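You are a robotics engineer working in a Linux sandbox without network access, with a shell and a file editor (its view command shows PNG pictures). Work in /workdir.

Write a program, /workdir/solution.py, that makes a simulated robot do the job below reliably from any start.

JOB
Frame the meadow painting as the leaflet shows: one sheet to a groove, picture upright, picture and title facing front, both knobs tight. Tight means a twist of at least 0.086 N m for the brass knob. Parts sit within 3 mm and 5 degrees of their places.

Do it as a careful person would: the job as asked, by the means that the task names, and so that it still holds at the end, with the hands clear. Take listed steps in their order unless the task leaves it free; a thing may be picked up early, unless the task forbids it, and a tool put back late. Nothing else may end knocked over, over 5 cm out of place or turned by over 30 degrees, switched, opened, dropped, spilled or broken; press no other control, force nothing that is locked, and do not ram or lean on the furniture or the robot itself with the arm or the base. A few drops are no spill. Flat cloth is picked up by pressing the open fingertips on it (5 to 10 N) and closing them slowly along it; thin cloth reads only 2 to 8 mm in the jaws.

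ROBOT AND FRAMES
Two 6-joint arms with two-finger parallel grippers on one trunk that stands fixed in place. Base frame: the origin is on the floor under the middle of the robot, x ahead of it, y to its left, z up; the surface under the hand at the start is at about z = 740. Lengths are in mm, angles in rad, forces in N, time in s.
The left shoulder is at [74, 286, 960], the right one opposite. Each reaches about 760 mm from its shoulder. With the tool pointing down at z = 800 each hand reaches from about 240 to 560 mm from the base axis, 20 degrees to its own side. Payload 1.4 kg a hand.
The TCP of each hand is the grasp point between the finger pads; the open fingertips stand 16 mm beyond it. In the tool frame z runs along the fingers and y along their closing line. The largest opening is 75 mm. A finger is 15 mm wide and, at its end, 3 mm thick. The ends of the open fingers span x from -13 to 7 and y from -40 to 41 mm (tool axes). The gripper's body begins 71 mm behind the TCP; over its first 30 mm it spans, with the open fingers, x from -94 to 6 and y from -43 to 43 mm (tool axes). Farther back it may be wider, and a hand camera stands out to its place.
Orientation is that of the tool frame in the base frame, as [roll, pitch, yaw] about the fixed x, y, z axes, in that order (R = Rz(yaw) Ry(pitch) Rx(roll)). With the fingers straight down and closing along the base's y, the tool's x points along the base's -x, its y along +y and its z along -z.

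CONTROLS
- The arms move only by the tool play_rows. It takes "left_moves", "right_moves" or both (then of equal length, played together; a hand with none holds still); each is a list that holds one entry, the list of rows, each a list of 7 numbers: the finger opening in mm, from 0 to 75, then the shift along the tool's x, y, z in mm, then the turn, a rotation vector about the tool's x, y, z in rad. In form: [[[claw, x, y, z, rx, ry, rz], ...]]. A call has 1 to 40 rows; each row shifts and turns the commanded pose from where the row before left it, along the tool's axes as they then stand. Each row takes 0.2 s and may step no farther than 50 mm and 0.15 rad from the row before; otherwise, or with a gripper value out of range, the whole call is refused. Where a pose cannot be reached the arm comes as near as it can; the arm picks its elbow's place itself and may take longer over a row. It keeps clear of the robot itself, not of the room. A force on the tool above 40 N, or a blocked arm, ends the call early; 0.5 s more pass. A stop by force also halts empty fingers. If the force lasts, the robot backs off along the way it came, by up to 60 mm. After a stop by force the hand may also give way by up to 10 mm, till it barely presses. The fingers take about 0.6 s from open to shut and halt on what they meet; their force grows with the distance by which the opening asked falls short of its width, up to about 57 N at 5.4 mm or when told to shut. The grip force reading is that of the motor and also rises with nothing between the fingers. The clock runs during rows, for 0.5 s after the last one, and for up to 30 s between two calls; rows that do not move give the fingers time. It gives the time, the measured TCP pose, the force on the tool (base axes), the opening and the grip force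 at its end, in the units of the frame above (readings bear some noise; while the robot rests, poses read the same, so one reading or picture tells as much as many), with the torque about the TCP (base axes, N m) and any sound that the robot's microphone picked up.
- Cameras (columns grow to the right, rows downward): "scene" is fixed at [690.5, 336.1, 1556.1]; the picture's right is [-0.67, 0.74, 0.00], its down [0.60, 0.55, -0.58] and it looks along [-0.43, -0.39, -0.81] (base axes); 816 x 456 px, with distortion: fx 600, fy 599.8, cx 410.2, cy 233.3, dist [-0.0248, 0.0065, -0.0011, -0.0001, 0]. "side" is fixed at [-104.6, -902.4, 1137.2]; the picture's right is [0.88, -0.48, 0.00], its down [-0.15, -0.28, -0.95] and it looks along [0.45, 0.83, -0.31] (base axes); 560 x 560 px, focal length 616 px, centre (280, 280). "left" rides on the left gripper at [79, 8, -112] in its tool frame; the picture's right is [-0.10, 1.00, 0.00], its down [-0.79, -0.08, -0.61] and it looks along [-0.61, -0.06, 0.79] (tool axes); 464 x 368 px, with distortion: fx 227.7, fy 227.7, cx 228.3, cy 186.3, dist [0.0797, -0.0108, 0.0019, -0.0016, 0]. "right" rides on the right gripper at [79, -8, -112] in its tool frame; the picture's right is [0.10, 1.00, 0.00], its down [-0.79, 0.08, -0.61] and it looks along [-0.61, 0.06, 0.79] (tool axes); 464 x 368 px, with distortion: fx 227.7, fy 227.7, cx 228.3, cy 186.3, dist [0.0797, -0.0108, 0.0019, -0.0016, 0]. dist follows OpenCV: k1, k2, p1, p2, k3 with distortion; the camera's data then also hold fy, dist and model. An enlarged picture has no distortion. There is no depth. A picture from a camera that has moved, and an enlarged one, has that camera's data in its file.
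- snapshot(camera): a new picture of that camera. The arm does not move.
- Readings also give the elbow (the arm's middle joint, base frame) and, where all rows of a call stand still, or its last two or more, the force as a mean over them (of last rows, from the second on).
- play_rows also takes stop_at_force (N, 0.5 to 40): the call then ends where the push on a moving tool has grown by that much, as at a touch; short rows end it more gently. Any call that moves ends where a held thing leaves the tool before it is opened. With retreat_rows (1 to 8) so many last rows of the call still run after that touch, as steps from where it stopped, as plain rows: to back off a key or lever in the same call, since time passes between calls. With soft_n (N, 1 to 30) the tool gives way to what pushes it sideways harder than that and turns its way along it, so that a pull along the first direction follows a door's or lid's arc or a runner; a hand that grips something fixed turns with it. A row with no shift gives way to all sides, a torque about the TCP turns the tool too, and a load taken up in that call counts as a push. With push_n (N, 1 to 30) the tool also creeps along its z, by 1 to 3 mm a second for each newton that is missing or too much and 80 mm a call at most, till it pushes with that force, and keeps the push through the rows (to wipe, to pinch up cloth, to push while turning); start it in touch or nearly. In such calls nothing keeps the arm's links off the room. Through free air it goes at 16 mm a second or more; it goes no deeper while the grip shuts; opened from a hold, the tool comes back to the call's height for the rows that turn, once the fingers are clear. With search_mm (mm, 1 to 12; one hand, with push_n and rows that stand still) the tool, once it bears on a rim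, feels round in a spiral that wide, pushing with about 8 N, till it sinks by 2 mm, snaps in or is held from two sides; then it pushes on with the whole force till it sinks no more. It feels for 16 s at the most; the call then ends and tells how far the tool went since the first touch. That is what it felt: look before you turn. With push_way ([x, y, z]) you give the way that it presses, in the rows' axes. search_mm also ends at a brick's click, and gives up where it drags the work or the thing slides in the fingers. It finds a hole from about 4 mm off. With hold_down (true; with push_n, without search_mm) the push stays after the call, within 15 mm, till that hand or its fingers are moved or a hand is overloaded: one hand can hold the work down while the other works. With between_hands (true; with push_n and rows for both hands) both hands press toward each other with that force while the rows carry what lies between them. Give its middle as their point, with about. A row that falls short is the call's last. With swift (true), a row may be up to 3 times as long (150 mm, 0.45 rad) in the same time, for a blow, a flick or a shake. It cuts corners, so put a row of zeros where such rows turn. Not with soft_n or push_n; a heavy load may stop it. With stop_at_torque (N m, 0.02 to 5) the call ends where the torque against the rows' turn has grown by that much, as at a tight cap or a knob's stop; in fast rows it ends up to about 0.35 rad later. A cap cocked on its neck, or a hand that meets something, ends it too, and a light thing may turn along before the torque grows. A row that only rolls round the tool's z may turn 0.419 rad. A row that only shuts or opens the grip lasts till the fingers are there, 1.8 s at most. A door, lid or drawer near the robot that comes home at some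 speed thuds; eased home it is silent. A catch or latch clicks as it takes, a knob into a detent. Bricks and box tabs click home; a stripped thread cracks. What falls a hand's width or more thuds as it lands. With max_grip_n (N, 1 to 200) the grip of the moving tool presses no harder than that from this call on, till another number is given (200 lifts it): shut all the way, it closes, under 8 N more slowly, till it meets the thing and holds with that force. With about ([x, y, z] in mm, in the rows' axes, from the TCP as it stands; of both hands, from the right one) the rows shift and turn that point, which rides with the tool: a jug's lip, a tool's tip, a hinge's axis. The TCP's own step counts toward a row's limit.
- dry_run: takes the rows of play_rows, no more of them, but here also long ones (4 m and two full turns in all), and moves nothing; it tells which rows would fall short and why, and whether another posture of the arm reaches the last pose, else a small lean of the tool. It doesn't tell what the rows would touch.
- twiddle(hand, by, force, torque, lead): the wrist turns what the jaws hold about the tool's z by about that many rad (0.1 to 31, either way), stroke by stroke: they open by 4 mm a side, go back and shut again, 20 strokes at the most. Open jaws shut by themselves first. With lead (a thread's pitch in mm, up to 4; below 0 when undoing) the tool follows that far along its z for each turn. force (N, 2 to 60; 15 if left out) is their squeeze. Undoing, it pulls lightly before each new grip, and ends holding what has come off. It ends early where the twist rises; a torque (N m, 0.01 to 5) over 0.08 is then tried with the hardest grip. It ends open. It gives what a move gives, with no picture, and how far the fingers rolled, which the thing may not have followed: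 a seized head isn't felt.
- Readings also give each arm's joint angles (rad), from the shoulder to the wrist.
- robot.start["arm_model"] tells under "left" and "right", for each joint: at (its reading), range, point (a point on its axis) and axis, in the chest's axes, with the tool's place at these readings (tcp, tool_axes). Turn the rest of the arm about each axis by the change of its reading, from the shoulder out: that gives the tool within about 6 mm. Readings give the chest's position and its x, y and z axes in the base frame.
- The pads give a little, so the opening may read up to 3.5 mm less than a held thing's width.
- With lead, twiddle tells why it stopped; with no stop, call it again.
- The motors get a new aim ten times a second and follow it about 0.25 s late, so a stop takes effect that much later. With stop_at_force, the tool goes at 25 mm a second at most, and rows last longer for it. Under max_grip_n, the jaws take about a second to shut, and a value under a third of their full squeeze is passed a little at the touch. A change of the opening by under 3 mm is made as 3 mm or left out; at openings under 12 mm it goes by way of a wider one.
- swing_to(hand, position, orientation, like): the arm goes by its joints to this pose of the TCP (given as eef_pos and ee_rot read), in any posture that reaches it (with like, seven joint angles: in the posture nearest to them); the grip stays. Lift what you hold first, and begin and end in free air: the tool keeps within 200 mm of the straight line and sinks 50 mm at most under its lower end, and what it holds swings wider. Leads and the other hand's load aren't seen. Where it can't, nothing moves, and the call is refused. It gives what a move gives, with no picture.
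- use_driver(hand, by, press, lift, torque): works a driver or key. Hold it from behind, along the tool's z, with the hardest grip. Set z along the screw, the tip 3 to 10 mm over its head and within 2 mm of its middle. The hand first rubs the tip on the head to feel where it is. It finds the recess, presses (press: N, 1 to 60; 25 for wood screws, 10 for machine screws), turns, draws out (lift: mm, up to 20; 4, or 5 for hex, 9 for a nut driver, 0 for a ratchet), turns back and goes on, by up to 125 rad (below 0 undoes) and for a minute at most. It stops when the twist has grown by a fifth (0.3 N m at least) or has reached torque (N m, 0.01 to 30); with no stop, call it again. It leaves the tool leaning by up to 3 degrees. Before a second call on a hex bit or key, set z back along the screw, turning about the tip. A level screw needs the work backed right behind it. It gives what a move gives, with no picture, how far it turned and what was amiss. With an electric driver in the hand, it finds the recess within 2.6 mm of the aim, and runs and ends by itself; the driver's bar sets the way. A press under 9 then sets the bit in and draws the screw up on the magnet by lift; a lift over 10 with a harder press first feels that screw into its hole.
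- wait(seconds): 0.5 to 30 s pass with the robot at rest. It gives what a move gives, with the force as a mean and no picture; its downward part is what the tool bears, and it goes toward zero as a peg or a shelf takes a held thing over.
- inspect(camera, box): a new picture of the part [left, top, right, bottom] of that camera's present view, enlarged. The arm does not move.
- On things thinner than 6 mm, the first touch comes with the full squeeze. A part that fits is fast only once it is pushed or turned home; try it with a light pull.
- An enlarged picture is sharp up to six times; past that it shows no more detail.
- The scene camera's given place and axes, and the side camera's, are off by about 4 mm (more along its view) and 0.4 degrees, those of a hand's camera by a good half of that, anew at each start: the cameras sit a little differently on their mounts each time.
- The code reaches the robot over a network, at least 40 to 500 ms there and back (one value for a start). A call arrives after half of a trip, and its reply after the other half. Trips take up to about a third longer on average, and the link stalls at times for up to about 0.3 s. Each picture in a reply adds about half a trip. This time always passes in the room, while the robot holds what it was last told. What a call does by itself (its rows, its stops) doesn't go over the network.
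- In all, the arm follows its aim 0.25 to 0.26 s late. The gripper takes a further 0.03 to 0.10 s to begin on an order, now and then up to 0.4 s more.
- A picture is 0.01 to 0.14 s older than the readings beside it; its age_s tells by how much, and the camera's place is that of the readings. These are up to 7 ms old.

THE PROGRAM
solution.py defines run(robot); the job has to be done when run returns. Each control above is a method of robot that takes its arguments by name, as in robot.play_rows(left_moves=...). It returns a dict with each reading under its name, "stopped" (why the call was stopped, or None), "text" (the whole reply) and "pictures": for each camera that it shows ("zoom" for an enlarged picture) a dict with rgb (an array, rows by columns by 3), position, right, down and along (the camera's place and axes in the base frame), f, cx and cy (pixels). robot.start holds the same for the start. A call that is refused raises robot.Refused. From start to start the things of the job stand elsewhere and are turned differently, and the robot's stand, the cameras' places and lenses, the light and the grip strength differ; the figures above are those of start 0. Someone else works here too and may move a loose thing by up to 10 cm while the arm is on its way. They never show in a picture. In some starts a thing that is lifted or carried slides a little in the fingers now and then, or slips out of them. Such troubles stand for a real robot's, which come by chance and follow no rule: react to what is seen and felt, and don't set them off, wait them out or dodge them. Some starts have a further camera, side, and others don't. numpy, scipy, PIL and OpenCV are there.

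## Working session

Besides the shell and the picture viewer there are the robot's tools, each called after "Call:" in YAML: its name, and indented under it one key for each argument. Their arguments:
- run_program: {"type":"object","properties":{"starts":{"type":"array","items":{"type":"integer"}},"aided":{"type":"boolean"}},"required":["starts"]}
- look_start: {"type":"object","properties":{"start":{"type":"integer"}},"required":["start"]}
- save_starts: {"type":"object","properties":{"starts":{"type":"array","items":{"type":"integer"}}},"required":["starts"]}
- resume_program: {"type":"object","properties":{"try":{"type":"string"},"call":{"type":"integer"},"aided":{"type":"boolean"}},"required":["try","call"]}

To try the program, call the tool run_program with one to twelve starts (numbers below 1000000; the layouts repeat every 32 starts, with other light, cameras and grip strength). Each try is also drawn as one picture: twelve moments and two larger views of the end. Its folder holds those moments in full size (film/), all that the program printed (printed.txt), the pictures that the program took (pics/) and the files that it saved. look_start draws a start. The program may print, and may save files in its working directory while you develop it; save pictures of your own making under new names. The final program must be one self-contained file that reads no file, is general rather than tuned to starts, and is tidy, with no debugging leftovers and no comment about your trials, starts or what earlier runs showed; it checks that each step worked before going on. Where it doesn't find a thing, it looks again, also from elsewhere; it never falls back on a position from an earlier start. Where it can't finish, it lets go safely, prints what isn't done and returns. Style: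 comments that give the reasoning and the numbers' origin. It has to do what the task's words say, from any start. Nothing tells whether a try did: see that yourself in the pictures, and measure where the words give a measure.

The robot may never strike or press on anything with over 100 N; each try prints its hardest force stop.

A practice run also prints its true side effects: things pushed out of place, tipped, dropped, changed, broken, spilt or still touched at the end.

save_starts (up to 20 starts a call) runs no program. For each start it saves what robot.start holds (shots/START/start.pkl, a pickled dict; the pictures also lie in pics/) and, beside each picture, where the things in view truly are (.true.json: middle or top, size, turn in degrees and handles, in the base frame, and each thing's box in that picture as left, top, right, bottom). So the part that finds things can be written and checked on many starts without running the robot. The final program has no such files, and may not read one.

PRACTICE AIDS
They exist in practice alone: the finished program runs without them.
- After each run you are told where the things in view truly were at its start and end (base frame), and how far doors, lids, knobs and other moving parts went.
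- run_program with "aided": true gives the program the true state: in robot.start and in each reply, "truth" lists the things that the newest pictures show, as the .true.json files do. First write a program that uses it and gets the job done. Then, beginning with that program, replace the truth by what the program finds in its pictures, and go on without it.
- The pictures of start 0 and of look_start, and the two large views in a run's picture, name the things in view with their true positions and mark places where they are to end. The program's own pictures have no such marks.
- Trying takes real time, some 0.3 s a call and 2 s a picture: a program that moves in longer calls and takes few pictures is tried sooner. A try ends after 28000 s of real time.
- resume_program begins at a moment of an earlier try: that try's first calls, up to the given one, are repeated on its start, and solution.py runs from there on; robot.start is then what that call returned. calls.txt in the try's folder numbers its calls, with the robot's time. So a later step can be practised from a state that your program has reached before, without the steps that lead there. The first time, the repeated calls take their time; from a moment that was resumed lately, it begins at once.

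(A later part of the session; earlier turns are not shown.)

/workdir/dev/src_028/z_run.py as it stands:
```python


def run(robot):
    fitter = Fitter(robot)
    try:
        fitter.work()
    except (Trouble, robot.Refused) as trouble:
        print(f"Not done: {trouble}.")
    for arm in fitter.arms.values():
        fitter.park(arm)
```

```bash
cd /workdir; sed -n 301,540p dev/src/i_job.py; cat dev/src/z_run.py
```

```text
        self.set_claw(arm, 40)
        self.check(name)

    # The knobs ---------------------------------------------------------------

    def knob_gap(self, arm, name):
        """Look at a knob on its stud; how far it stands above the top rail."""
        doubts = {name: spread((0.3, 0.3, 1), (0.5, 0.5, 0)), "foot": lying(2, 0.7)}
        self.look([arm.hand], doubts, carry(self.pose(name), 3 * BEADS[name]), ["top rail"])
        return self.poses[name][2, 3] - self.poses["top rail"][2, 3] - TOP_HEIGHT

    def screw(self, name):
        """Run a knob down with a grip so light that it slips at the stop; then tighten it with a firmer one."""
        length, arm, grasp = self.stroke(name)
        if length < 40:
            raise Trouble(f"no hand can turn the {name}")
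        wide = open_width(name, grasp.widths[0])

        def tool(degrees):
            # Toward the end the fingertips stay up, clear of the rail.
            spot = shift(*self.poses[name][:2, 3], max(self.poses[name][2, 3] - 0.5, TOP_Z + 2))
            return self.pose("foot") @ spot @ turn(Z, -degrees) @ grasp.tools[0]

        def swing(start, end):
            self.glide(arm, *map(tool, np.linspace(start, end, int(abs(end - start) / 7) + 2)[1:]))

        def centre():
            gap = self.knob_gap(arm, name)
            self.settle(arm, tool(0), 1.2)
            return gap

        def work(grip, ends):
            """Turn on to each of these angles with this grip, or with none; the mean torque read at them."""
            if grip:
                self.set_claw(arm, 0, max_grip_n=grip)
                if not self.grips(arm, grasp):
                    raise Trouble(f"the {arm.hand} hand missed the {name}")
            torques = []
            for start, end in zip((0, *ends), ends):
                swing(start, end)
                torques.append(self.reply[arm.hand + "_ft_torque"][2])
            self.set_claw(arm, wide)
            swing(ends[-1], 0)
            return np.mean(torques)

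        self.make_way(arm, [tool(0) @ AWAY, *map(tool, range(0, length + 1, 30))])
        self.set_claw(arm, wide)
        self.travel(arm, arm.solve(tool(0) @ AWAY)[0])
        self.knob_gap(arm, name)
        self.settle(arm, tool(0) @ shift(z=-15), 1.2)
        self.settle(arm, tool(0), 1.2)
        gaps = [np.inf, centre()]
        # The gap is seen to about 0.4 mm, so a small one that no longer shrinks also means that the knob is down.
        while gaps[-1] > 0.35 and not gaps[-2] - 0.25 < gaps[-1] < 1.2:
            if len(gaps) > 12:
                raise Trouble(f"the {name} does not run down")
            for _ in range(int(min(gaps[-1] + 0.2, 1.2) / PITCH * 360 / length) + 1):
                work(LIGHT_GRIP, [length])
            gaps.append(centre())
        # Short strokes, since this twist is nearly enough to turn the frame. The joints' friction is taken off it.
        ends, twists = range(7, 43, 7), [0.0]
        friction = work(0, ends)
        for grip in FIRM_GRIPS:
            twists.append(work(grip, ends) - friction)
            if min(twists[-2:]) > TIGHT + 0.03:
                self.tight.add(name)
                return self.back_off(arm)
            centre()
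        raise Trouble(f"the {name} does not get tight")

    # Making ready ------------------------------------------------------------

    def foot_goal(self):
        """The place nearest to the handiest one that the foot can slide to, clear of all things."""
        foot, others = self.pose("foot"), [name for name in self.known() if self.holder[name] is None and name != "foot"]

        def room(poses):
            beads = carry(poses, BEADS["foot"])
            return np.array([SHAPES[name].gap(carry(inv(self.pose(name)), beads)).min(axis=-1) for name in others])

        goals = [level(x, foot[1, 3] + y, FOOT_Z, angle)
                 for x in range(380, 560, 10) for y in range(-40, 41, 10) for angle in range(-12, 13, 4)]
        need = np.minimum(room(foot[None]) - 1, 14)  # it ends up to 6 mm from where it is sent
        for goal in sorted(goals, key=lambda goal: unhandy(goal) + apart(goal, foot)[0] / 200):
            if (room(np.array([blend(foot, goal, part) for part in (1, 0.8, 0.6, 0.4, 0.2)])) > need).all():
                return goal
        return foot

    def draw_foot(self):
        """Slide the foot to a handier place, lifted just enough to take most of its weight."""
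        goal = self.foot_goal()
        if unhandy(self.pose("foot")) < max(unhandy(goal) + 0.5, 1):
            return
        way = [shift(z=2) @ blend(self.pose("foot"), goal, part) for part in (0, 0.25, 0.5, 0.75, 1)]
        eases = {arm: np.minimum(self.taking(arm, "foot"), self.ease(arm, "foot", way, GRASPS["foot"])) for arm in self.arms.values()}
        ease, arm, grasp = self.choose(GRASPS["foot"], eases)
        if ease <= 0:
            return
        self.take(arm, "foot", grasp)
        hold = inv(self.poses["foot"])
        # Under the foot's weight the hand sags by about 6 mm, and friction holds it back by about as much.
        beyond = shift(*5 * unit(goal[:3, 3] - self.pose("foot")[:3, 3])) @ goal @ hold
        self.glide(arm, shift(z=10) @ arm.pose(arm.goal), shift(z=10) @ beyond, beyond, stride=4)
        self.leave_foot(arm)
        self.look([arm.hand], {"foot": lying(3, 2)})

    def leave_foot(self, arm):
        self.relax(arm)
        self.let_go(arm, "foot", None)
        self.put("foot", level(*self.pose("foot")[:2, 3], FOOT_Z, heading(self.pose("foot"))))

    def fetch_early(self, name):
        """Stand a part at a handier place if it could not be taken well once the frame is up."""
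        if self.holder[name] not in HANDS:
            later = self.finished(name).first_hold(name)[0]
            if later > GOOD - 0.15:
                return
            plans = [(*self.stopover(name, arm, GRASPS[name], self.taking(arm, name)), arm) for arm in self.arms.values()]
            ease, hold, _, arm = max(plans, key=lambda plan: plan[0])
            if ease <= max(later, 0):
                return
            self.take(arm, name, hold)
        arm = self.arms[self.holder[name]]
        ease, _, pose = self.stopover(name, arm, self.hold(name), np.ones(1))
        if ease <= 0:
            raise Trouble(f"there is no place for the {name}")
        self.set_down(arm, name, pose)

    def set_down(self, arm, name, pose):
        tool = pose @ inv(self.poses[name])
        self.make_way(arm, [shift(z=LIFT) @ tool, tool, tool @ AWAY])
        self.travel(arm, arm.solve(shift(z=LIFT) @ tool)[0])
        self.look([arm.hand], {name: self.slide(name)})
        tool = pose @ inv(self.poses[name])
        self.settle(arm, shift(z=5) @ tool, 1)
        self.glide(arm, shift(z=-1.5) @ tool, stride=2)
        self.let_go(arm, name, None)
        self.put(name, pose)
        self.locate(name)  # it may have toppled

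    # The whole job -----------------------------------------------------------

    def seated(self, name):
        """Whether a part was last seen in its place; a knob may still be at the top of its thread."""
        if self.holder.get(name) != "foot" or name in self.lost:
            return False
        if name in KNOBS:
            return np.linalg.norm(self.poses[name][:3, 3] - SEATS[name][:3, 3]) < THREAD + 2
        far, angle = np.min([apart(self.poses[name], way) for way in (SEATS[name], SEATS[name] @ FLIP)[:1 + name.endswith("rail")]], axis=0)
        # The top rail goes along with the uprights' tilt.
        return far < (5 if name == "top rail" else 2.2) and angle < 3.5

    def bring(self, name):
        """Get a part into its place, changing the grip on the way as often as it takes."""
        for _ in range(8):
            if self.seated(name):
                return self.screw(name) if name in KNOBS else None
            if self.holder[name] == "foot" and name in PRESSES:
                self.press(name)
            elif self.holder[name] not in HANDS:
                ease, arm, grasp = self.first_hold(name)
                if ease <= 0:
                    raise Trouble(f"there is no way to take the {name}")
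                self.take(arm, name, grasp)
            else:
                self.pass_on(self.arms[self.holder[name]], name)
        raise Trouble(f"the {name} does not stay in its place")

    def pass_on(self, arm, name):
        """Fit a held part if that is easy from this hold, else hand it over or set it down."""
        hold = self.hold(name)
        direct = self.fitting(arm, name, hold).max()
        plans = [(direct + 0.15, functools.partial(self.fit_part, arm, name))]
        for relay in [False] * (name not in SMALL) + [True] * bool(name in RELAYS and hold.fits[0]):
            if max(ease for ease, _ in plans) < GOOD - 0.15 * relay:
                ease, _, grasp, pose = self.meeting(name, arm, hold, np.ones(1), 4, relay)
                plans.append((ease, functools.partial(self.hand_over, arm, name, grasp, pose)))
        if max(ease for ease, _ in plans) < GOOD - 0.15 and name not in RELAYS:
            ease, _, pose = self.stopover(name, arm, hold, np.ones(1))
            plans.append((ease, functools.partial(self.set_down, arm, name, pose)))
        ease, step = max(plans, key=lambda plan: plan[0])
        if ease <= 0:
            raise Trouble(f"there is no way to fit the {name}")
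        step()

    def withdraw(self, arm):
        """Back a hand out of whatever it was doing."""
        if "foot" in self.things(arm.hand):
            self.leave_foot(arm)
        for held in self.things(arm.hand):
            if arm.claw > 0:
                self.let_go(arm, held, None)
        self.retreat(arm)

    def persist(self, step, *arguments, tries=10):
        """Do a step, once all things are found. After a mishap, get the hands clear and begin it anew."""
        for self.failures in range(tries):
            try:
                for arm in self.arms.values() if self.failures else ():
                    self.withdraw(arm)
                for name in SHAPES:  # the large things come first
                    if name in self.lost:
                        self.locate(name)
                return step(*arguments)
            except (Trouble, self.robot.Refused) as trouble:
                print(f"Trouble: {trouble}.")
        raise Trouble(f"{tries} tries at one step have failed")

    def work(self):
        self.explore()
        self.persist(self.draw_foot)
        self.persist(self.fetch_early, "title block")
        for name in SEATS:
            self.persist(self.bring, name)

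    def undone(self):
        return [name for name in SEATS if not self.seated(name) or name in KNOBS and name not in self.tight]

    def put_away(self, arm, name):
        """Stand a held part back where it is kept, or else on any free spot."""
        hold = self.hold(name)
        free = [self.pose(holder) @ pose for holder, pose in self.berths(name) if holder != "foot"]
        pose = next((pose for pose in free if self.taking(arm, name, pose, hold)[0] > 0 and self.room_for(name, pose)), None)
        pose = self.stopover(name, arm, hold, np.ones(1))[2] if pose is None else pose
        if pose is None:
            raise Trouble(f"there is no place for the {name}")
        self.set_down(arm, name, pose)

    def finish(self, arm):
        """Leave a hand empty and clear of everything."""
        self.withdraw(arm)
        for name in self.things(arm.hand):
            self.put_away(arm, name)
        self.park(arm)


def unhandy(foot):
    """How far a pose of the foot is from where both hands reach all of the frame; up to 1 is good enough."""
    x, y = foot[:2, 3]
    return max((432 - x) / 14, (x - 432) / 30) + max(abs(y) - 60, 0) / 150 + abs(heading(foot)) / 14


def run(robot):
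    fitter = Fitter(robot)
    for stage in (fitter.work, *(functools.partial(fitter.finish, arm) for arm in fitter.arms.values())):
        try:
            stage()
        except (Trouble, robot.Refused) as trouble:
            print(f"Giving up: {trouble}.")
    print(f"Not done: {', '.join(fitter.undone())}." if fitter.undone() else "The painting is framed.")
```

```bash
cd /workdir; cat dev/src/e_grasps.py dev/src/h_find.py
```

```text
# ---------------------------------------------------------------------------
# How each part may be held, and where it belongs
# ---------------------------------------------------------------------------

class Grasps:
    """Poses of the tool in a part's frame, with the width between the pads and a cost for being awkward."""

    def __init__(self, tools=(), widths=(), costs=(), fits=()):
        self.tools, self.widths = np.reshape(tools, (-1, 4, 4)), np.reshape(widths, -1)
        self.costs, self.fits = np.reshape(costs, -1), np.reshape(fits, -1).astype(bool)

    def __getitem__(self, pick):
        return Grasps(self.tools[pick], self.widths[pick], self.costs[pick], self.fits[pick])

    def add(self, spots, closing, width, tilts, toward=-Z, cost=0.0, fits=True):
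        """The fingertips reach as far as the spots. Flat pads let the tool tilt only about their closing line.

        `fits` tells whether the part can be put in its place from such a hold, or only be carried.
        """
        for spot, sign, tilt in itertools.product(np.array(spots, float), (1, -1), tilts):
            along = rot(closing * tilt * DEG) @ toward
            axes = np.c_[np.cross(sign * closing, along), sign * closing, along]
            pad, tips = axes @ (-2, 0, 9), np.array([(-6, 0, 16), (6, 0, 16)]) @ axes.T
            tool = frame(axes, spot - pad + toward * (pad @ toward - (tips @ toward).max()))
            self.tools, self.widths = np.r_[self.tools, [tool]], np.r_[self.widths, width]
            self.costs = np.r_[self.costs, cost + abs(tilt) / 60 + np.linalg.norm(spot[:2]) / 100]
            self.fits = np.r_[self.fits, fits]
        return self


TILTS = range(-60, 61, 10)
SHEET_HOLD = 14.0  # so deep the fingers reach over a sheet's upper edge


def post_grasps():
    grasps = Grasps()
    for closing, width, across in ((X, 32, Y), (Y, 20, X)):
        grasps.add([(0, 3, POST_HEIGHT - 26)], closing, width, TILTS, cost=0.3 * closing[1])
        for side, z in itertools.product((-1, 1), (50, 70, 90, 110, 130)):
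            grasps.add([(0, 3, z) + 9 * side * across], closing, width, range(-45, 46, 15), side * across, cost=1.0)
    return grasps


def rail_grasps():
    grasps = Grasps().add([(0, y, 7) for y in (-25, 0, 25)], X, 32, range(-40, 41, 10))
    for side in (-1, 1):
        # For a rail on its side: from that side, at an end, where the tenon is not in the way.
        grasps.add([(3 * side, y, 10) for y in (-43, 43)], Z, 20, range(-45, 46, 15), -side * X, fits=False)
        # Askew, by two edges, for a rail that lies out of an upright hand's reach.
        askew = rot(side * 15 * DEG * Y)
        grasps.add([(0, y, 6) for y in (-25, 25)], askew @ X, 34.5, range(-40, 41, 20), askew @ -Z, cost=2, fits=False)
    return grasps.add([(0, y, 16) for y in (-43, 43)], X, 32, range(-45, 46, 15), Z, fits=False)


def top_grasps():
    grasps = Grasps().add([(0, y, 4) for y in (-45, -22, 0, 22, 45)], X, 32, TILTS)
    for toward, closing, width, depth in ((X, Z, 20, 6), (-X, Z, 20, 6), (Z, X, 32, 6)):
        grasps.add([(0, y, 10) + depth * toward for y in (-45, 45)], closing, width, range(-45, 46, 15), toward, fits=False)
    return grasps


def title_grasps():
    # By its ends; tilted away from the plate's side, the hand would stand in the frame.
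    grasps = Grasps().add([(0, 0, 2.5)], Y, 68, range(-70, -34, 5))
    grasps.add([(1, 0, 1)], Y, 68, range(-30, 41, 15), fits=False)
    # Lying on its back, or on its plate.
    grasps.add([(5, 0, 6.5)], Y, 68, range(-30, 31, 15), X, fits=False)
    return grasps.add([(-2, 0, 6.5)], Y, 68, range(-60, 61, 15), rot(120 * DEG * Y) @ -Z, fits=False)


def knob_grasps():
    grasps = Grasps()
    for angle in range(0, 180, 20):
        grasps.add([(0, 0, 2)], rot(Z * angle * DEG) @ X, 18, [-90, -70, *range(-40, 41, 10), 70, 90])
    return grasps


GRASPS = {
    # One finger goes into a mortise, the other round the foot's end.
    "foot": Grasps().add([(FRAME_X, side * 82.7, -6) for side in (-1, 1)], Y, 24.6, range(-40, 41, 10)),
    "bottom rail": rail_grasps(), "top rail": top_grasps(), "title block": title_grasps(),
    **dict.fromkeys(POSTS, post_grasps()), **dict.fromkeys(KNOBS, knob_grasps()),
    **dict.fromkeys(SHEETS, Grasps().add([(0, y, SHEET_HEIGHT - SHEET_HOLD) for y in (-42, -22, 0, 22, 42)], X, 2,
                                         range(-80, 81, 10)))}

# Holds on the lower end, which leave all of the upper one to the other hand.
RELAYS = {**dict.fromkeys(POSTS, Grasps().add([(0, 3, 12)], X, 32, range(-60, 61, 30), Z, fits=False)),
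          **dict.fromkeys(SHEETS, Grasps().add([(0, 0, SHEET_HOLD + 6)], X, 2, range(-60, 61, 30), Z, fits=False))}
STROKE_HOLDS = [Grasps().add([(0, 0, 2)], X, 18, [tilt])[0] for tilt in sorted(range(-40, 41, 10), key=abs)]
SMALL = KNOBS + ["title block"]  # too small for two hands
BOARD_SPOTS = [(-62, 80, 0), (-50, 20, 0), (0, 30, 0), (-20, -40, 0)]  # on the board, clear of its slots

FLIP = turn(Z, 180)
TOP_Z = POST_HEIGHT + TOP_HEIGHT
# Each part's place in the foot's frame. The first upright and the first knob go to the right.
SEATS = {POSTS[0]: shift(FRAME_X, -POST_Y), POSTS[1]: shift(FRAME_X, POST_Y) @ FLIP, "bottom rail": shift(FRAME_X),
         **{name: shift(FRAME_X + (1.5 - k) * GROOVE_PITCH, 0, RAIL_FLOOR) for k, name in enumerate(SHEETS)},
         "top rail": shift(FRAME_X, 0, POST_HEIGHT),
         KNOBS[0]: shift(FRAME_X, -POST_Y, TOP_Z), KNOBS[1]: shift(FRAME_X, POST_Y, TOP_Z), "title block": shift(-29)}
# How far a part slides into its seat: the length of the tenon, the groove or the stud.
DEPTHS = {**dict.fromkeys(POSTS, POST_TENON), **dict.fromkeys(SHEETS, POST_HEIGHT - RAIL_FLOOR), "bottom rail": RAIL_TENON,
          "top rail": STUD_HEIGHT, **dict.fromkeys(KNOBS, STUD_HEIGHT - TOP_HEIGHT), "title block": TITLE_TENON}

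# The hand does not fit between the uprights, so it leans to the front with the bottom rail, which rolls over
# its front edge into the slot when it is let go.
RAIL_ROLL = 38.0

# The points that have to meet an opening, in the part's frame.
SPOTS = {**dict.fromkeys(POSTS, [(0, 0, -POST_TENON)]), **dict.fromkeys(KNOBS, [(0, 0, 0)]),
         **dict.fromkeys(SHEETS, [(0, y, 0) for y in span(0, SHEET_WIDTH)]), "title block": [(0, 0, -TITLE_TENON)],
         "top rail": [(0, -POST_Y, 0), (0, POST_Y, 0)], "bottom rail": [(0, y, 0) for y in span(0, RAIL_LENGTH)]}
# Where shut fingertips press home the parts that are let go early. Behind its middle, the press also rights the rail.
PRESSES = {"bottom rail": Grasps().add([(5, y, RAIL_FLOOR) for y in (-5, 5)], Y, 0, range(-60, -29, 5)),
           **dict.fromkeys(SHEETS, Grasps().add([(0, y, SHEET_HEIGHT) for y in (-20, 0, 20)], X, 0, TILTS)
                           .add([(0, 0, SHEET_HEIGHT)], Y, 0, range(-30, 31, 10)))}


def ways(name):
    """Each way into a part's seat, as poses in the foot's frame: from where it waits to where the hand lets go."""
    seat = SEATS[name]
    above = shift(z=DEPTHS[name] + 12) @ seat
    if name in SHEETS:
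        # The studs leave a sheet only 5 mm a side, so it waits in front of them. The fingers are thicker than the
        # gap to the next sheet, so they let go early, and the groove guides the sheet the rest of the way.
        return [np.array([shift(-30) @ above, above, shift(z=80) @ seat, shift(z=SHEET_HOLD + 2.5) @ seat])]
    if name in KNOBS:
        return [np.array([above, shift(z=THREAD) @ seat]) @ turn(Z, angle) for angle in range(0, 360, 40)]
    found = np.array([above, blend(above, seat, 0.5), seat])
    if name == "bottom rail":
        rolled = seat @ shift(-18.6, 0, 0.5) @ turn(Y, -RAIL_ROLL) @ shift(16)
        found = np.array([shift(-42, 0, 45) @ rolled, shift(z=45) @ rolled, rolled])
    return [found, found @ FLIP] if name.endswith("rail") else [found]


def open_width(name, width):
    """The opening on the way to and from a part: 3 mm a side in the foot's mortise, else up to 7.

    A sheet may lean either way in the rack, by 5 mm at its top.
    """
    return np.minimum(width + (7 if name == "foot" else 30 if name in SHEETS else 14), 75)


# ---------------------------------------------------------------------------
# Finding the things
# ---------------------------------------------------------------------------

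LARGE = {"board": BOARD_Z, "foot": FOOT_Z, "rack": RACK_Z, "leaflet": TABLE_Z}
TILE = 125.0  # half the width of a patch that is searched at a time; more than anyone moves a thing
TILES = [np.array([x, y, TABLE_Z]) for y in range(-575, 576, 230) for x in (290, 520)]  # all that the hands reach


def square(middle, reach):
    return middle + reach * np.array([(x, y, 0) for x in (-1, 0, 1) for y in (-1, 0, 1)])


class Seeker(Worker):

    def __init__(self, robot):
        super().__init__(robot)
        self.refuted = {name: [] for name in SHAPES}  # where each thing was sought in vain

    def explore(self):
        """Find the large things roughly, and by them the flaws of the arms."""
        for name, (base, pose) in STORED.items():
            self.put(name, pose, base)
        for look in range(4):
            pictures = [self.picture(camera) for camera in self.fixed]
            for name in LARGE:
                guesses = np.concatenate([self.guesses(name, middle + 60 * X, TILE) for middle in TILES])
                self.put(name, scan(pictures, self.assembly(name), guesses, 14)[0].astype(float))
            for arm in self.arms.values():
                self.park(arm)
            # The first look only serves to get the hands out of the view.
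            if look and self.survey():
                return
        raise Trouble("the hands' cameras do not recognise the bench")

    def assembly(self, name):
        """A thing with all that stands on it, as one body."""
        if not self.things(name):
            return SHAPES[name]
        whole = Shape().join(SHAPES[name], np.eye(4))
        for part in self.things(name):
            whole = whole if part == "clear pane" else whole.join(SHAPES[part], self.poses[part])
        return whole

    def berths(self, name):
        """The places that are made for a part, each as holder and pose."""
        found = [("foot", SEATS[name])] + [STORED.get(name) or SLOTS[name]]
        found += [(holder, pose @ FLIP) for holder, pose in found if name not in SHEETS + KNOBS]
        return [(holder, pose) for holder, pose in found if holder in self.holder]

    def guesses(self, name, middle, reach, leaning=False):
        """Poses in which a thing may lie within reach of that place, 14 mm apart for a large one and else 5 mm."""
        if name in LARGE:
            # These stand upright and face the robot, more or less.
            step, lying_poses, turns = 14, shift(z=LARGE[name] - TABLE_Z)[None], np.arange(-42, 43, 6)
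        else:
            step, lying_poses, turns = 5, (leanings if leaning else rests)(SHAPES[name]), np.arange(0, 360, 10)
        offsets = np.arange(-reach, reach + 1, step)
        spots = np.array([(middle[0] + x, middle[1] + y, TABLE_Z) for x in offsets for y in offsets])
        for base in [base for base in ("board", "foot", "rack") if base in self.holder and name not in LARGE and not leaning]:
            spots[SHAPES[base].gap(carry(inv(self.pose(base)), spots + 5 * Z)) < 0, 2] = LARGE[base]
        poses = np.tile((frame(rot(turns[:, None] * DEG * Z))[:, None] @ lying_poses).astype(np.float32), (len(spots), 1, 1, 1, 1))
        poses[..., :3, 3] += spots[:, None, None]
        berths = [] if name in LARGE else [self.pose(holder) @ pose for holder, pose in self.berths(name)]
        near = [pose for pose in berths if np.abs(pose[:2, 3] - middle[:2]).max() < reach + 20]
        return np.r_[poses.reshape(-1, 4, 4), np.reshape(near, (-1, 4, 4)).astype(np.float32)]

    def overview(self):
        """Clear the fixed cameras' view, and set their poses right by the large things."""
        for arm in self.arms.values():
            self.park(arm)
        names = [name for base in LARGE if base in self.holder for name in self.family(base)]
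        for camera in self.fixed:
            view = self.view(camera, self.picture(camera), names)
            fit = Fit({**self.all_poses(), camera: np.eye(4)}, {camera: spread(8, 0.5)}, [view]).solve()
            self.lenses[camera].pose = rigid(view.picture.pose @ fit[camera])

    def free_watch(self, points, anew=False):
        """Take the nearer free hand to where its camera shows most of the points; that hand, or None.

        With `anew`, a view that differs from the present one is preferred.
        """
        target, poses = points.mean(axis=0), self.all_poses()

        def cost(lens):
            sight, old = (unit(target - each.pose[:3, 3]) for each in (lens, self.lens(arm.hand)))
            hidden = ~lens.shows(carry(inv(lens.pose), points) * (1.1, 1.1, 1))
            for shape, chain in self.view(arm.hand, lens, [], [lens.pose]).screens:
                to_body = inv(place(poses, chain))
                hidden |= shape.hides(carry(to_body, points), carry(to_body, lens.pose[:3, 3]))
            # Steep views show no heights, flat ones no holes.
            return 3 * hidden.mean() + abs(sight[2] + 0.65) - anew * min(2 * np.linalg.norm(sight - old), 1)

        for arm in sorted(self.arms.values(), key=lambda arm: np.linalg.norm(arm.points[0] - target)):
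            if not self.things(arm.hand) and (self.watch(arm, target, cost)
                                              or self.park(self.other(arm)) and self.watch(arm, target, cost)):
                return arm.hand
        return None

    def suspects(self, name, middle, by_hand):
        """Likeness and pose of the best matches in one patch, as the fixed cameras show it or a hand's camera."""
        shape, patch = self.assembly(name), square(middle, TILE)
        cameras = [self.free_watch(patch)] if by_hand else self.fixed
        pictures = [self.picture(camera, square(middle, TILE + np.ptp(shape.corners, axis=0).max() / 2)) for camera in cameras
                    if camera and self.lens(camera).shows(carry(inv(self.lens(camera).pose), patch)).any()]
        for picture in pictures:
            self.explain(picture)
        found = scan(pictures, shape, self.guesses(name, middle, TILE), 14 if name in LARGE else 5, 6) if pictures else []
        # Among the many edges of the floor or a hand anything fits somehow, but no better than it does beside.
        beside = frame(np.tile(np.eye(3), (9, 1, 1)), square(np.zeros(3), 22))
        values = [np.mean([likeness(picture, shape, beside @ pose, 1) for picture in pictures], axis=0) for pose in found]
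        return [(value[4] - np.median(value), pose) for value, pose in zip(values, found) if self.room_for(name, pose)]

    def explain(self, picture):
        """Strike out the edges of the things that are not sought, and all that is printed on them."""
        names = [name for name in self.known() if not self.lost & set(self.chain(name))]
        view = View(picture, [picture.pose], {name: (SHAPES[name], self.chain(name)) for name in names})
        if names:
            view.trace(self.poses, 2)
            picture.explained[tuple(picture.pixels(view.seen).round().astype(int).T[::-1])] = 1
        for name in {*SHEETS, "leaflet"} & {*names}:
            corners = carry(inv(picture.pose) @ self.pose(name), SHAPES[name].corners)
            if corners[:, 2].min() > 30:
                cv2.fillConvexPoly(picture.explained, cv2.convexHull(picture.pixels(corners).astype(np.int32)), 1)
        picture.explained = cv2.dilate(picture.explained, np.ones((5, 5)))

    def room_for(self, name, pose):
        """Whether most of a thing at that pose would be outside of all others."""
        beads = carry(pose, BEADS[name])
        gaps = [SHAPES[thing].gap(carry(inv(self.pose(thing)), beads)) for thing in self.known() if name not in self.chain(thing)]
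        return np.mean(np.min(gaps, axis=0) < -1) < 0.4

    def confirm(self, name, pose):
        """Look closely at a suspect from two sides. If it is there, it is put on the bench in the pose that fits best."""
        shape, rivals = self.assembly(name), None
        focus = carry(pose, shape.corners)
        middle = focus.mean(axis=0)
        self.put(name, pose.astype(float))
        for anew in (False, True):
            hand = self.free_watch(focus[::len(focus) // 24 + 1], anew)
            if hand is None:
                return False
            picture = self.picture(hand, np.r_[focus + 20, focus - 20])
            if rivals is None:
                guesses = np.r_[self.guesses(name, pose[:3, 3] if name in LARGE else middle, 20), [pose]]
                rivals = [(0, guess) for guess in scan([picture], shape, guesses, 14 if name in LARGE else 4, 5)]
                if name not in LARGE:
                    rivals += [(0, guess) for guess in scan([picture], shape, self.guesses(name, middle, 20, True), 4, 3)]
                # Which way round a part lies shows only in its small edges, so both ways are tried in full.
                rivals += [(0, shift(*middle) @ FLIP @ shift(*-middle) @ guess) for _, guess in rivals[:name == "title block"]]
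            fits = []
            for score, guess in rivals:
                self.put(name, guess)
                doubts = {name: lying(4, 2) if name in LARGE else spread(3, 5), hand: HAND_DOUBT}
                fit = Fit(self.all_poses(), doubts, [self.view(hand, picture, self.family(name))]).solve()
                fits += [(score + fit.score(), fit)] * bool(fit.sees(*fit.bodies) and self.room_for(name, fit[name]))
            if not fits:
                return False
            rivals = [(score, fit[name]) for score, fit in sorted(fits, key=lambda pair: -pair[0])]
            self.put(name, rivals[0][1])
        self.lost.remove(name)
        for holder, berth in [] if name in LARGE else self.berths(name):
            far, angle = apart(self.pose(holder) @ berth, rivals[0][1])
            if far < 6 and (angle < 6 or name in KNOBS):
                self.put(name, inv(self.pose(holder)) @ rivals[0][1], holder)
        return True

    def locate(self, name):
        """Make sure of a thing's pose. If it is not where it was, seek it nearby and then everywhere."""
        self.lost.add(name)
        nearby = [np.array([*self.pose(name)[:2, 3], TABLE_Z])] if name in self.holder else []
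        if nearby and self.confirm(name, self.pose(name)):
            return
        for by_hand, middles in itertools.product((False, True), (nearby, TILES)):
            if middles and not by_hand:
                self.overview()
            found = [(value, pose, carry(pose, SHAPES[name].corners).mean(axis=0))
                     for middle in middles for value, pose in self.suspects(name, middle, by_hand)]
            for _ in range(4):
                if found:
                    # A place that was looked at in vain gives way to others, but it may be tried again later.
                    _, pose, spot = max(found, key=lambda suspect: suspect[0] - 0.05 * sum(
                        np.linalg.norm(suspect[2] - old) < 30 for old in self.refuted[name]))
                    if self.confirm(name, pose):
                        return
                    self.refuted[name].append(spot)
                    found = [suspect for suspect in found if np.linalg.norm(suspect[2] - spot) > 30]
        raise Trouble(f"the {name} is nowhere to be seen")
```

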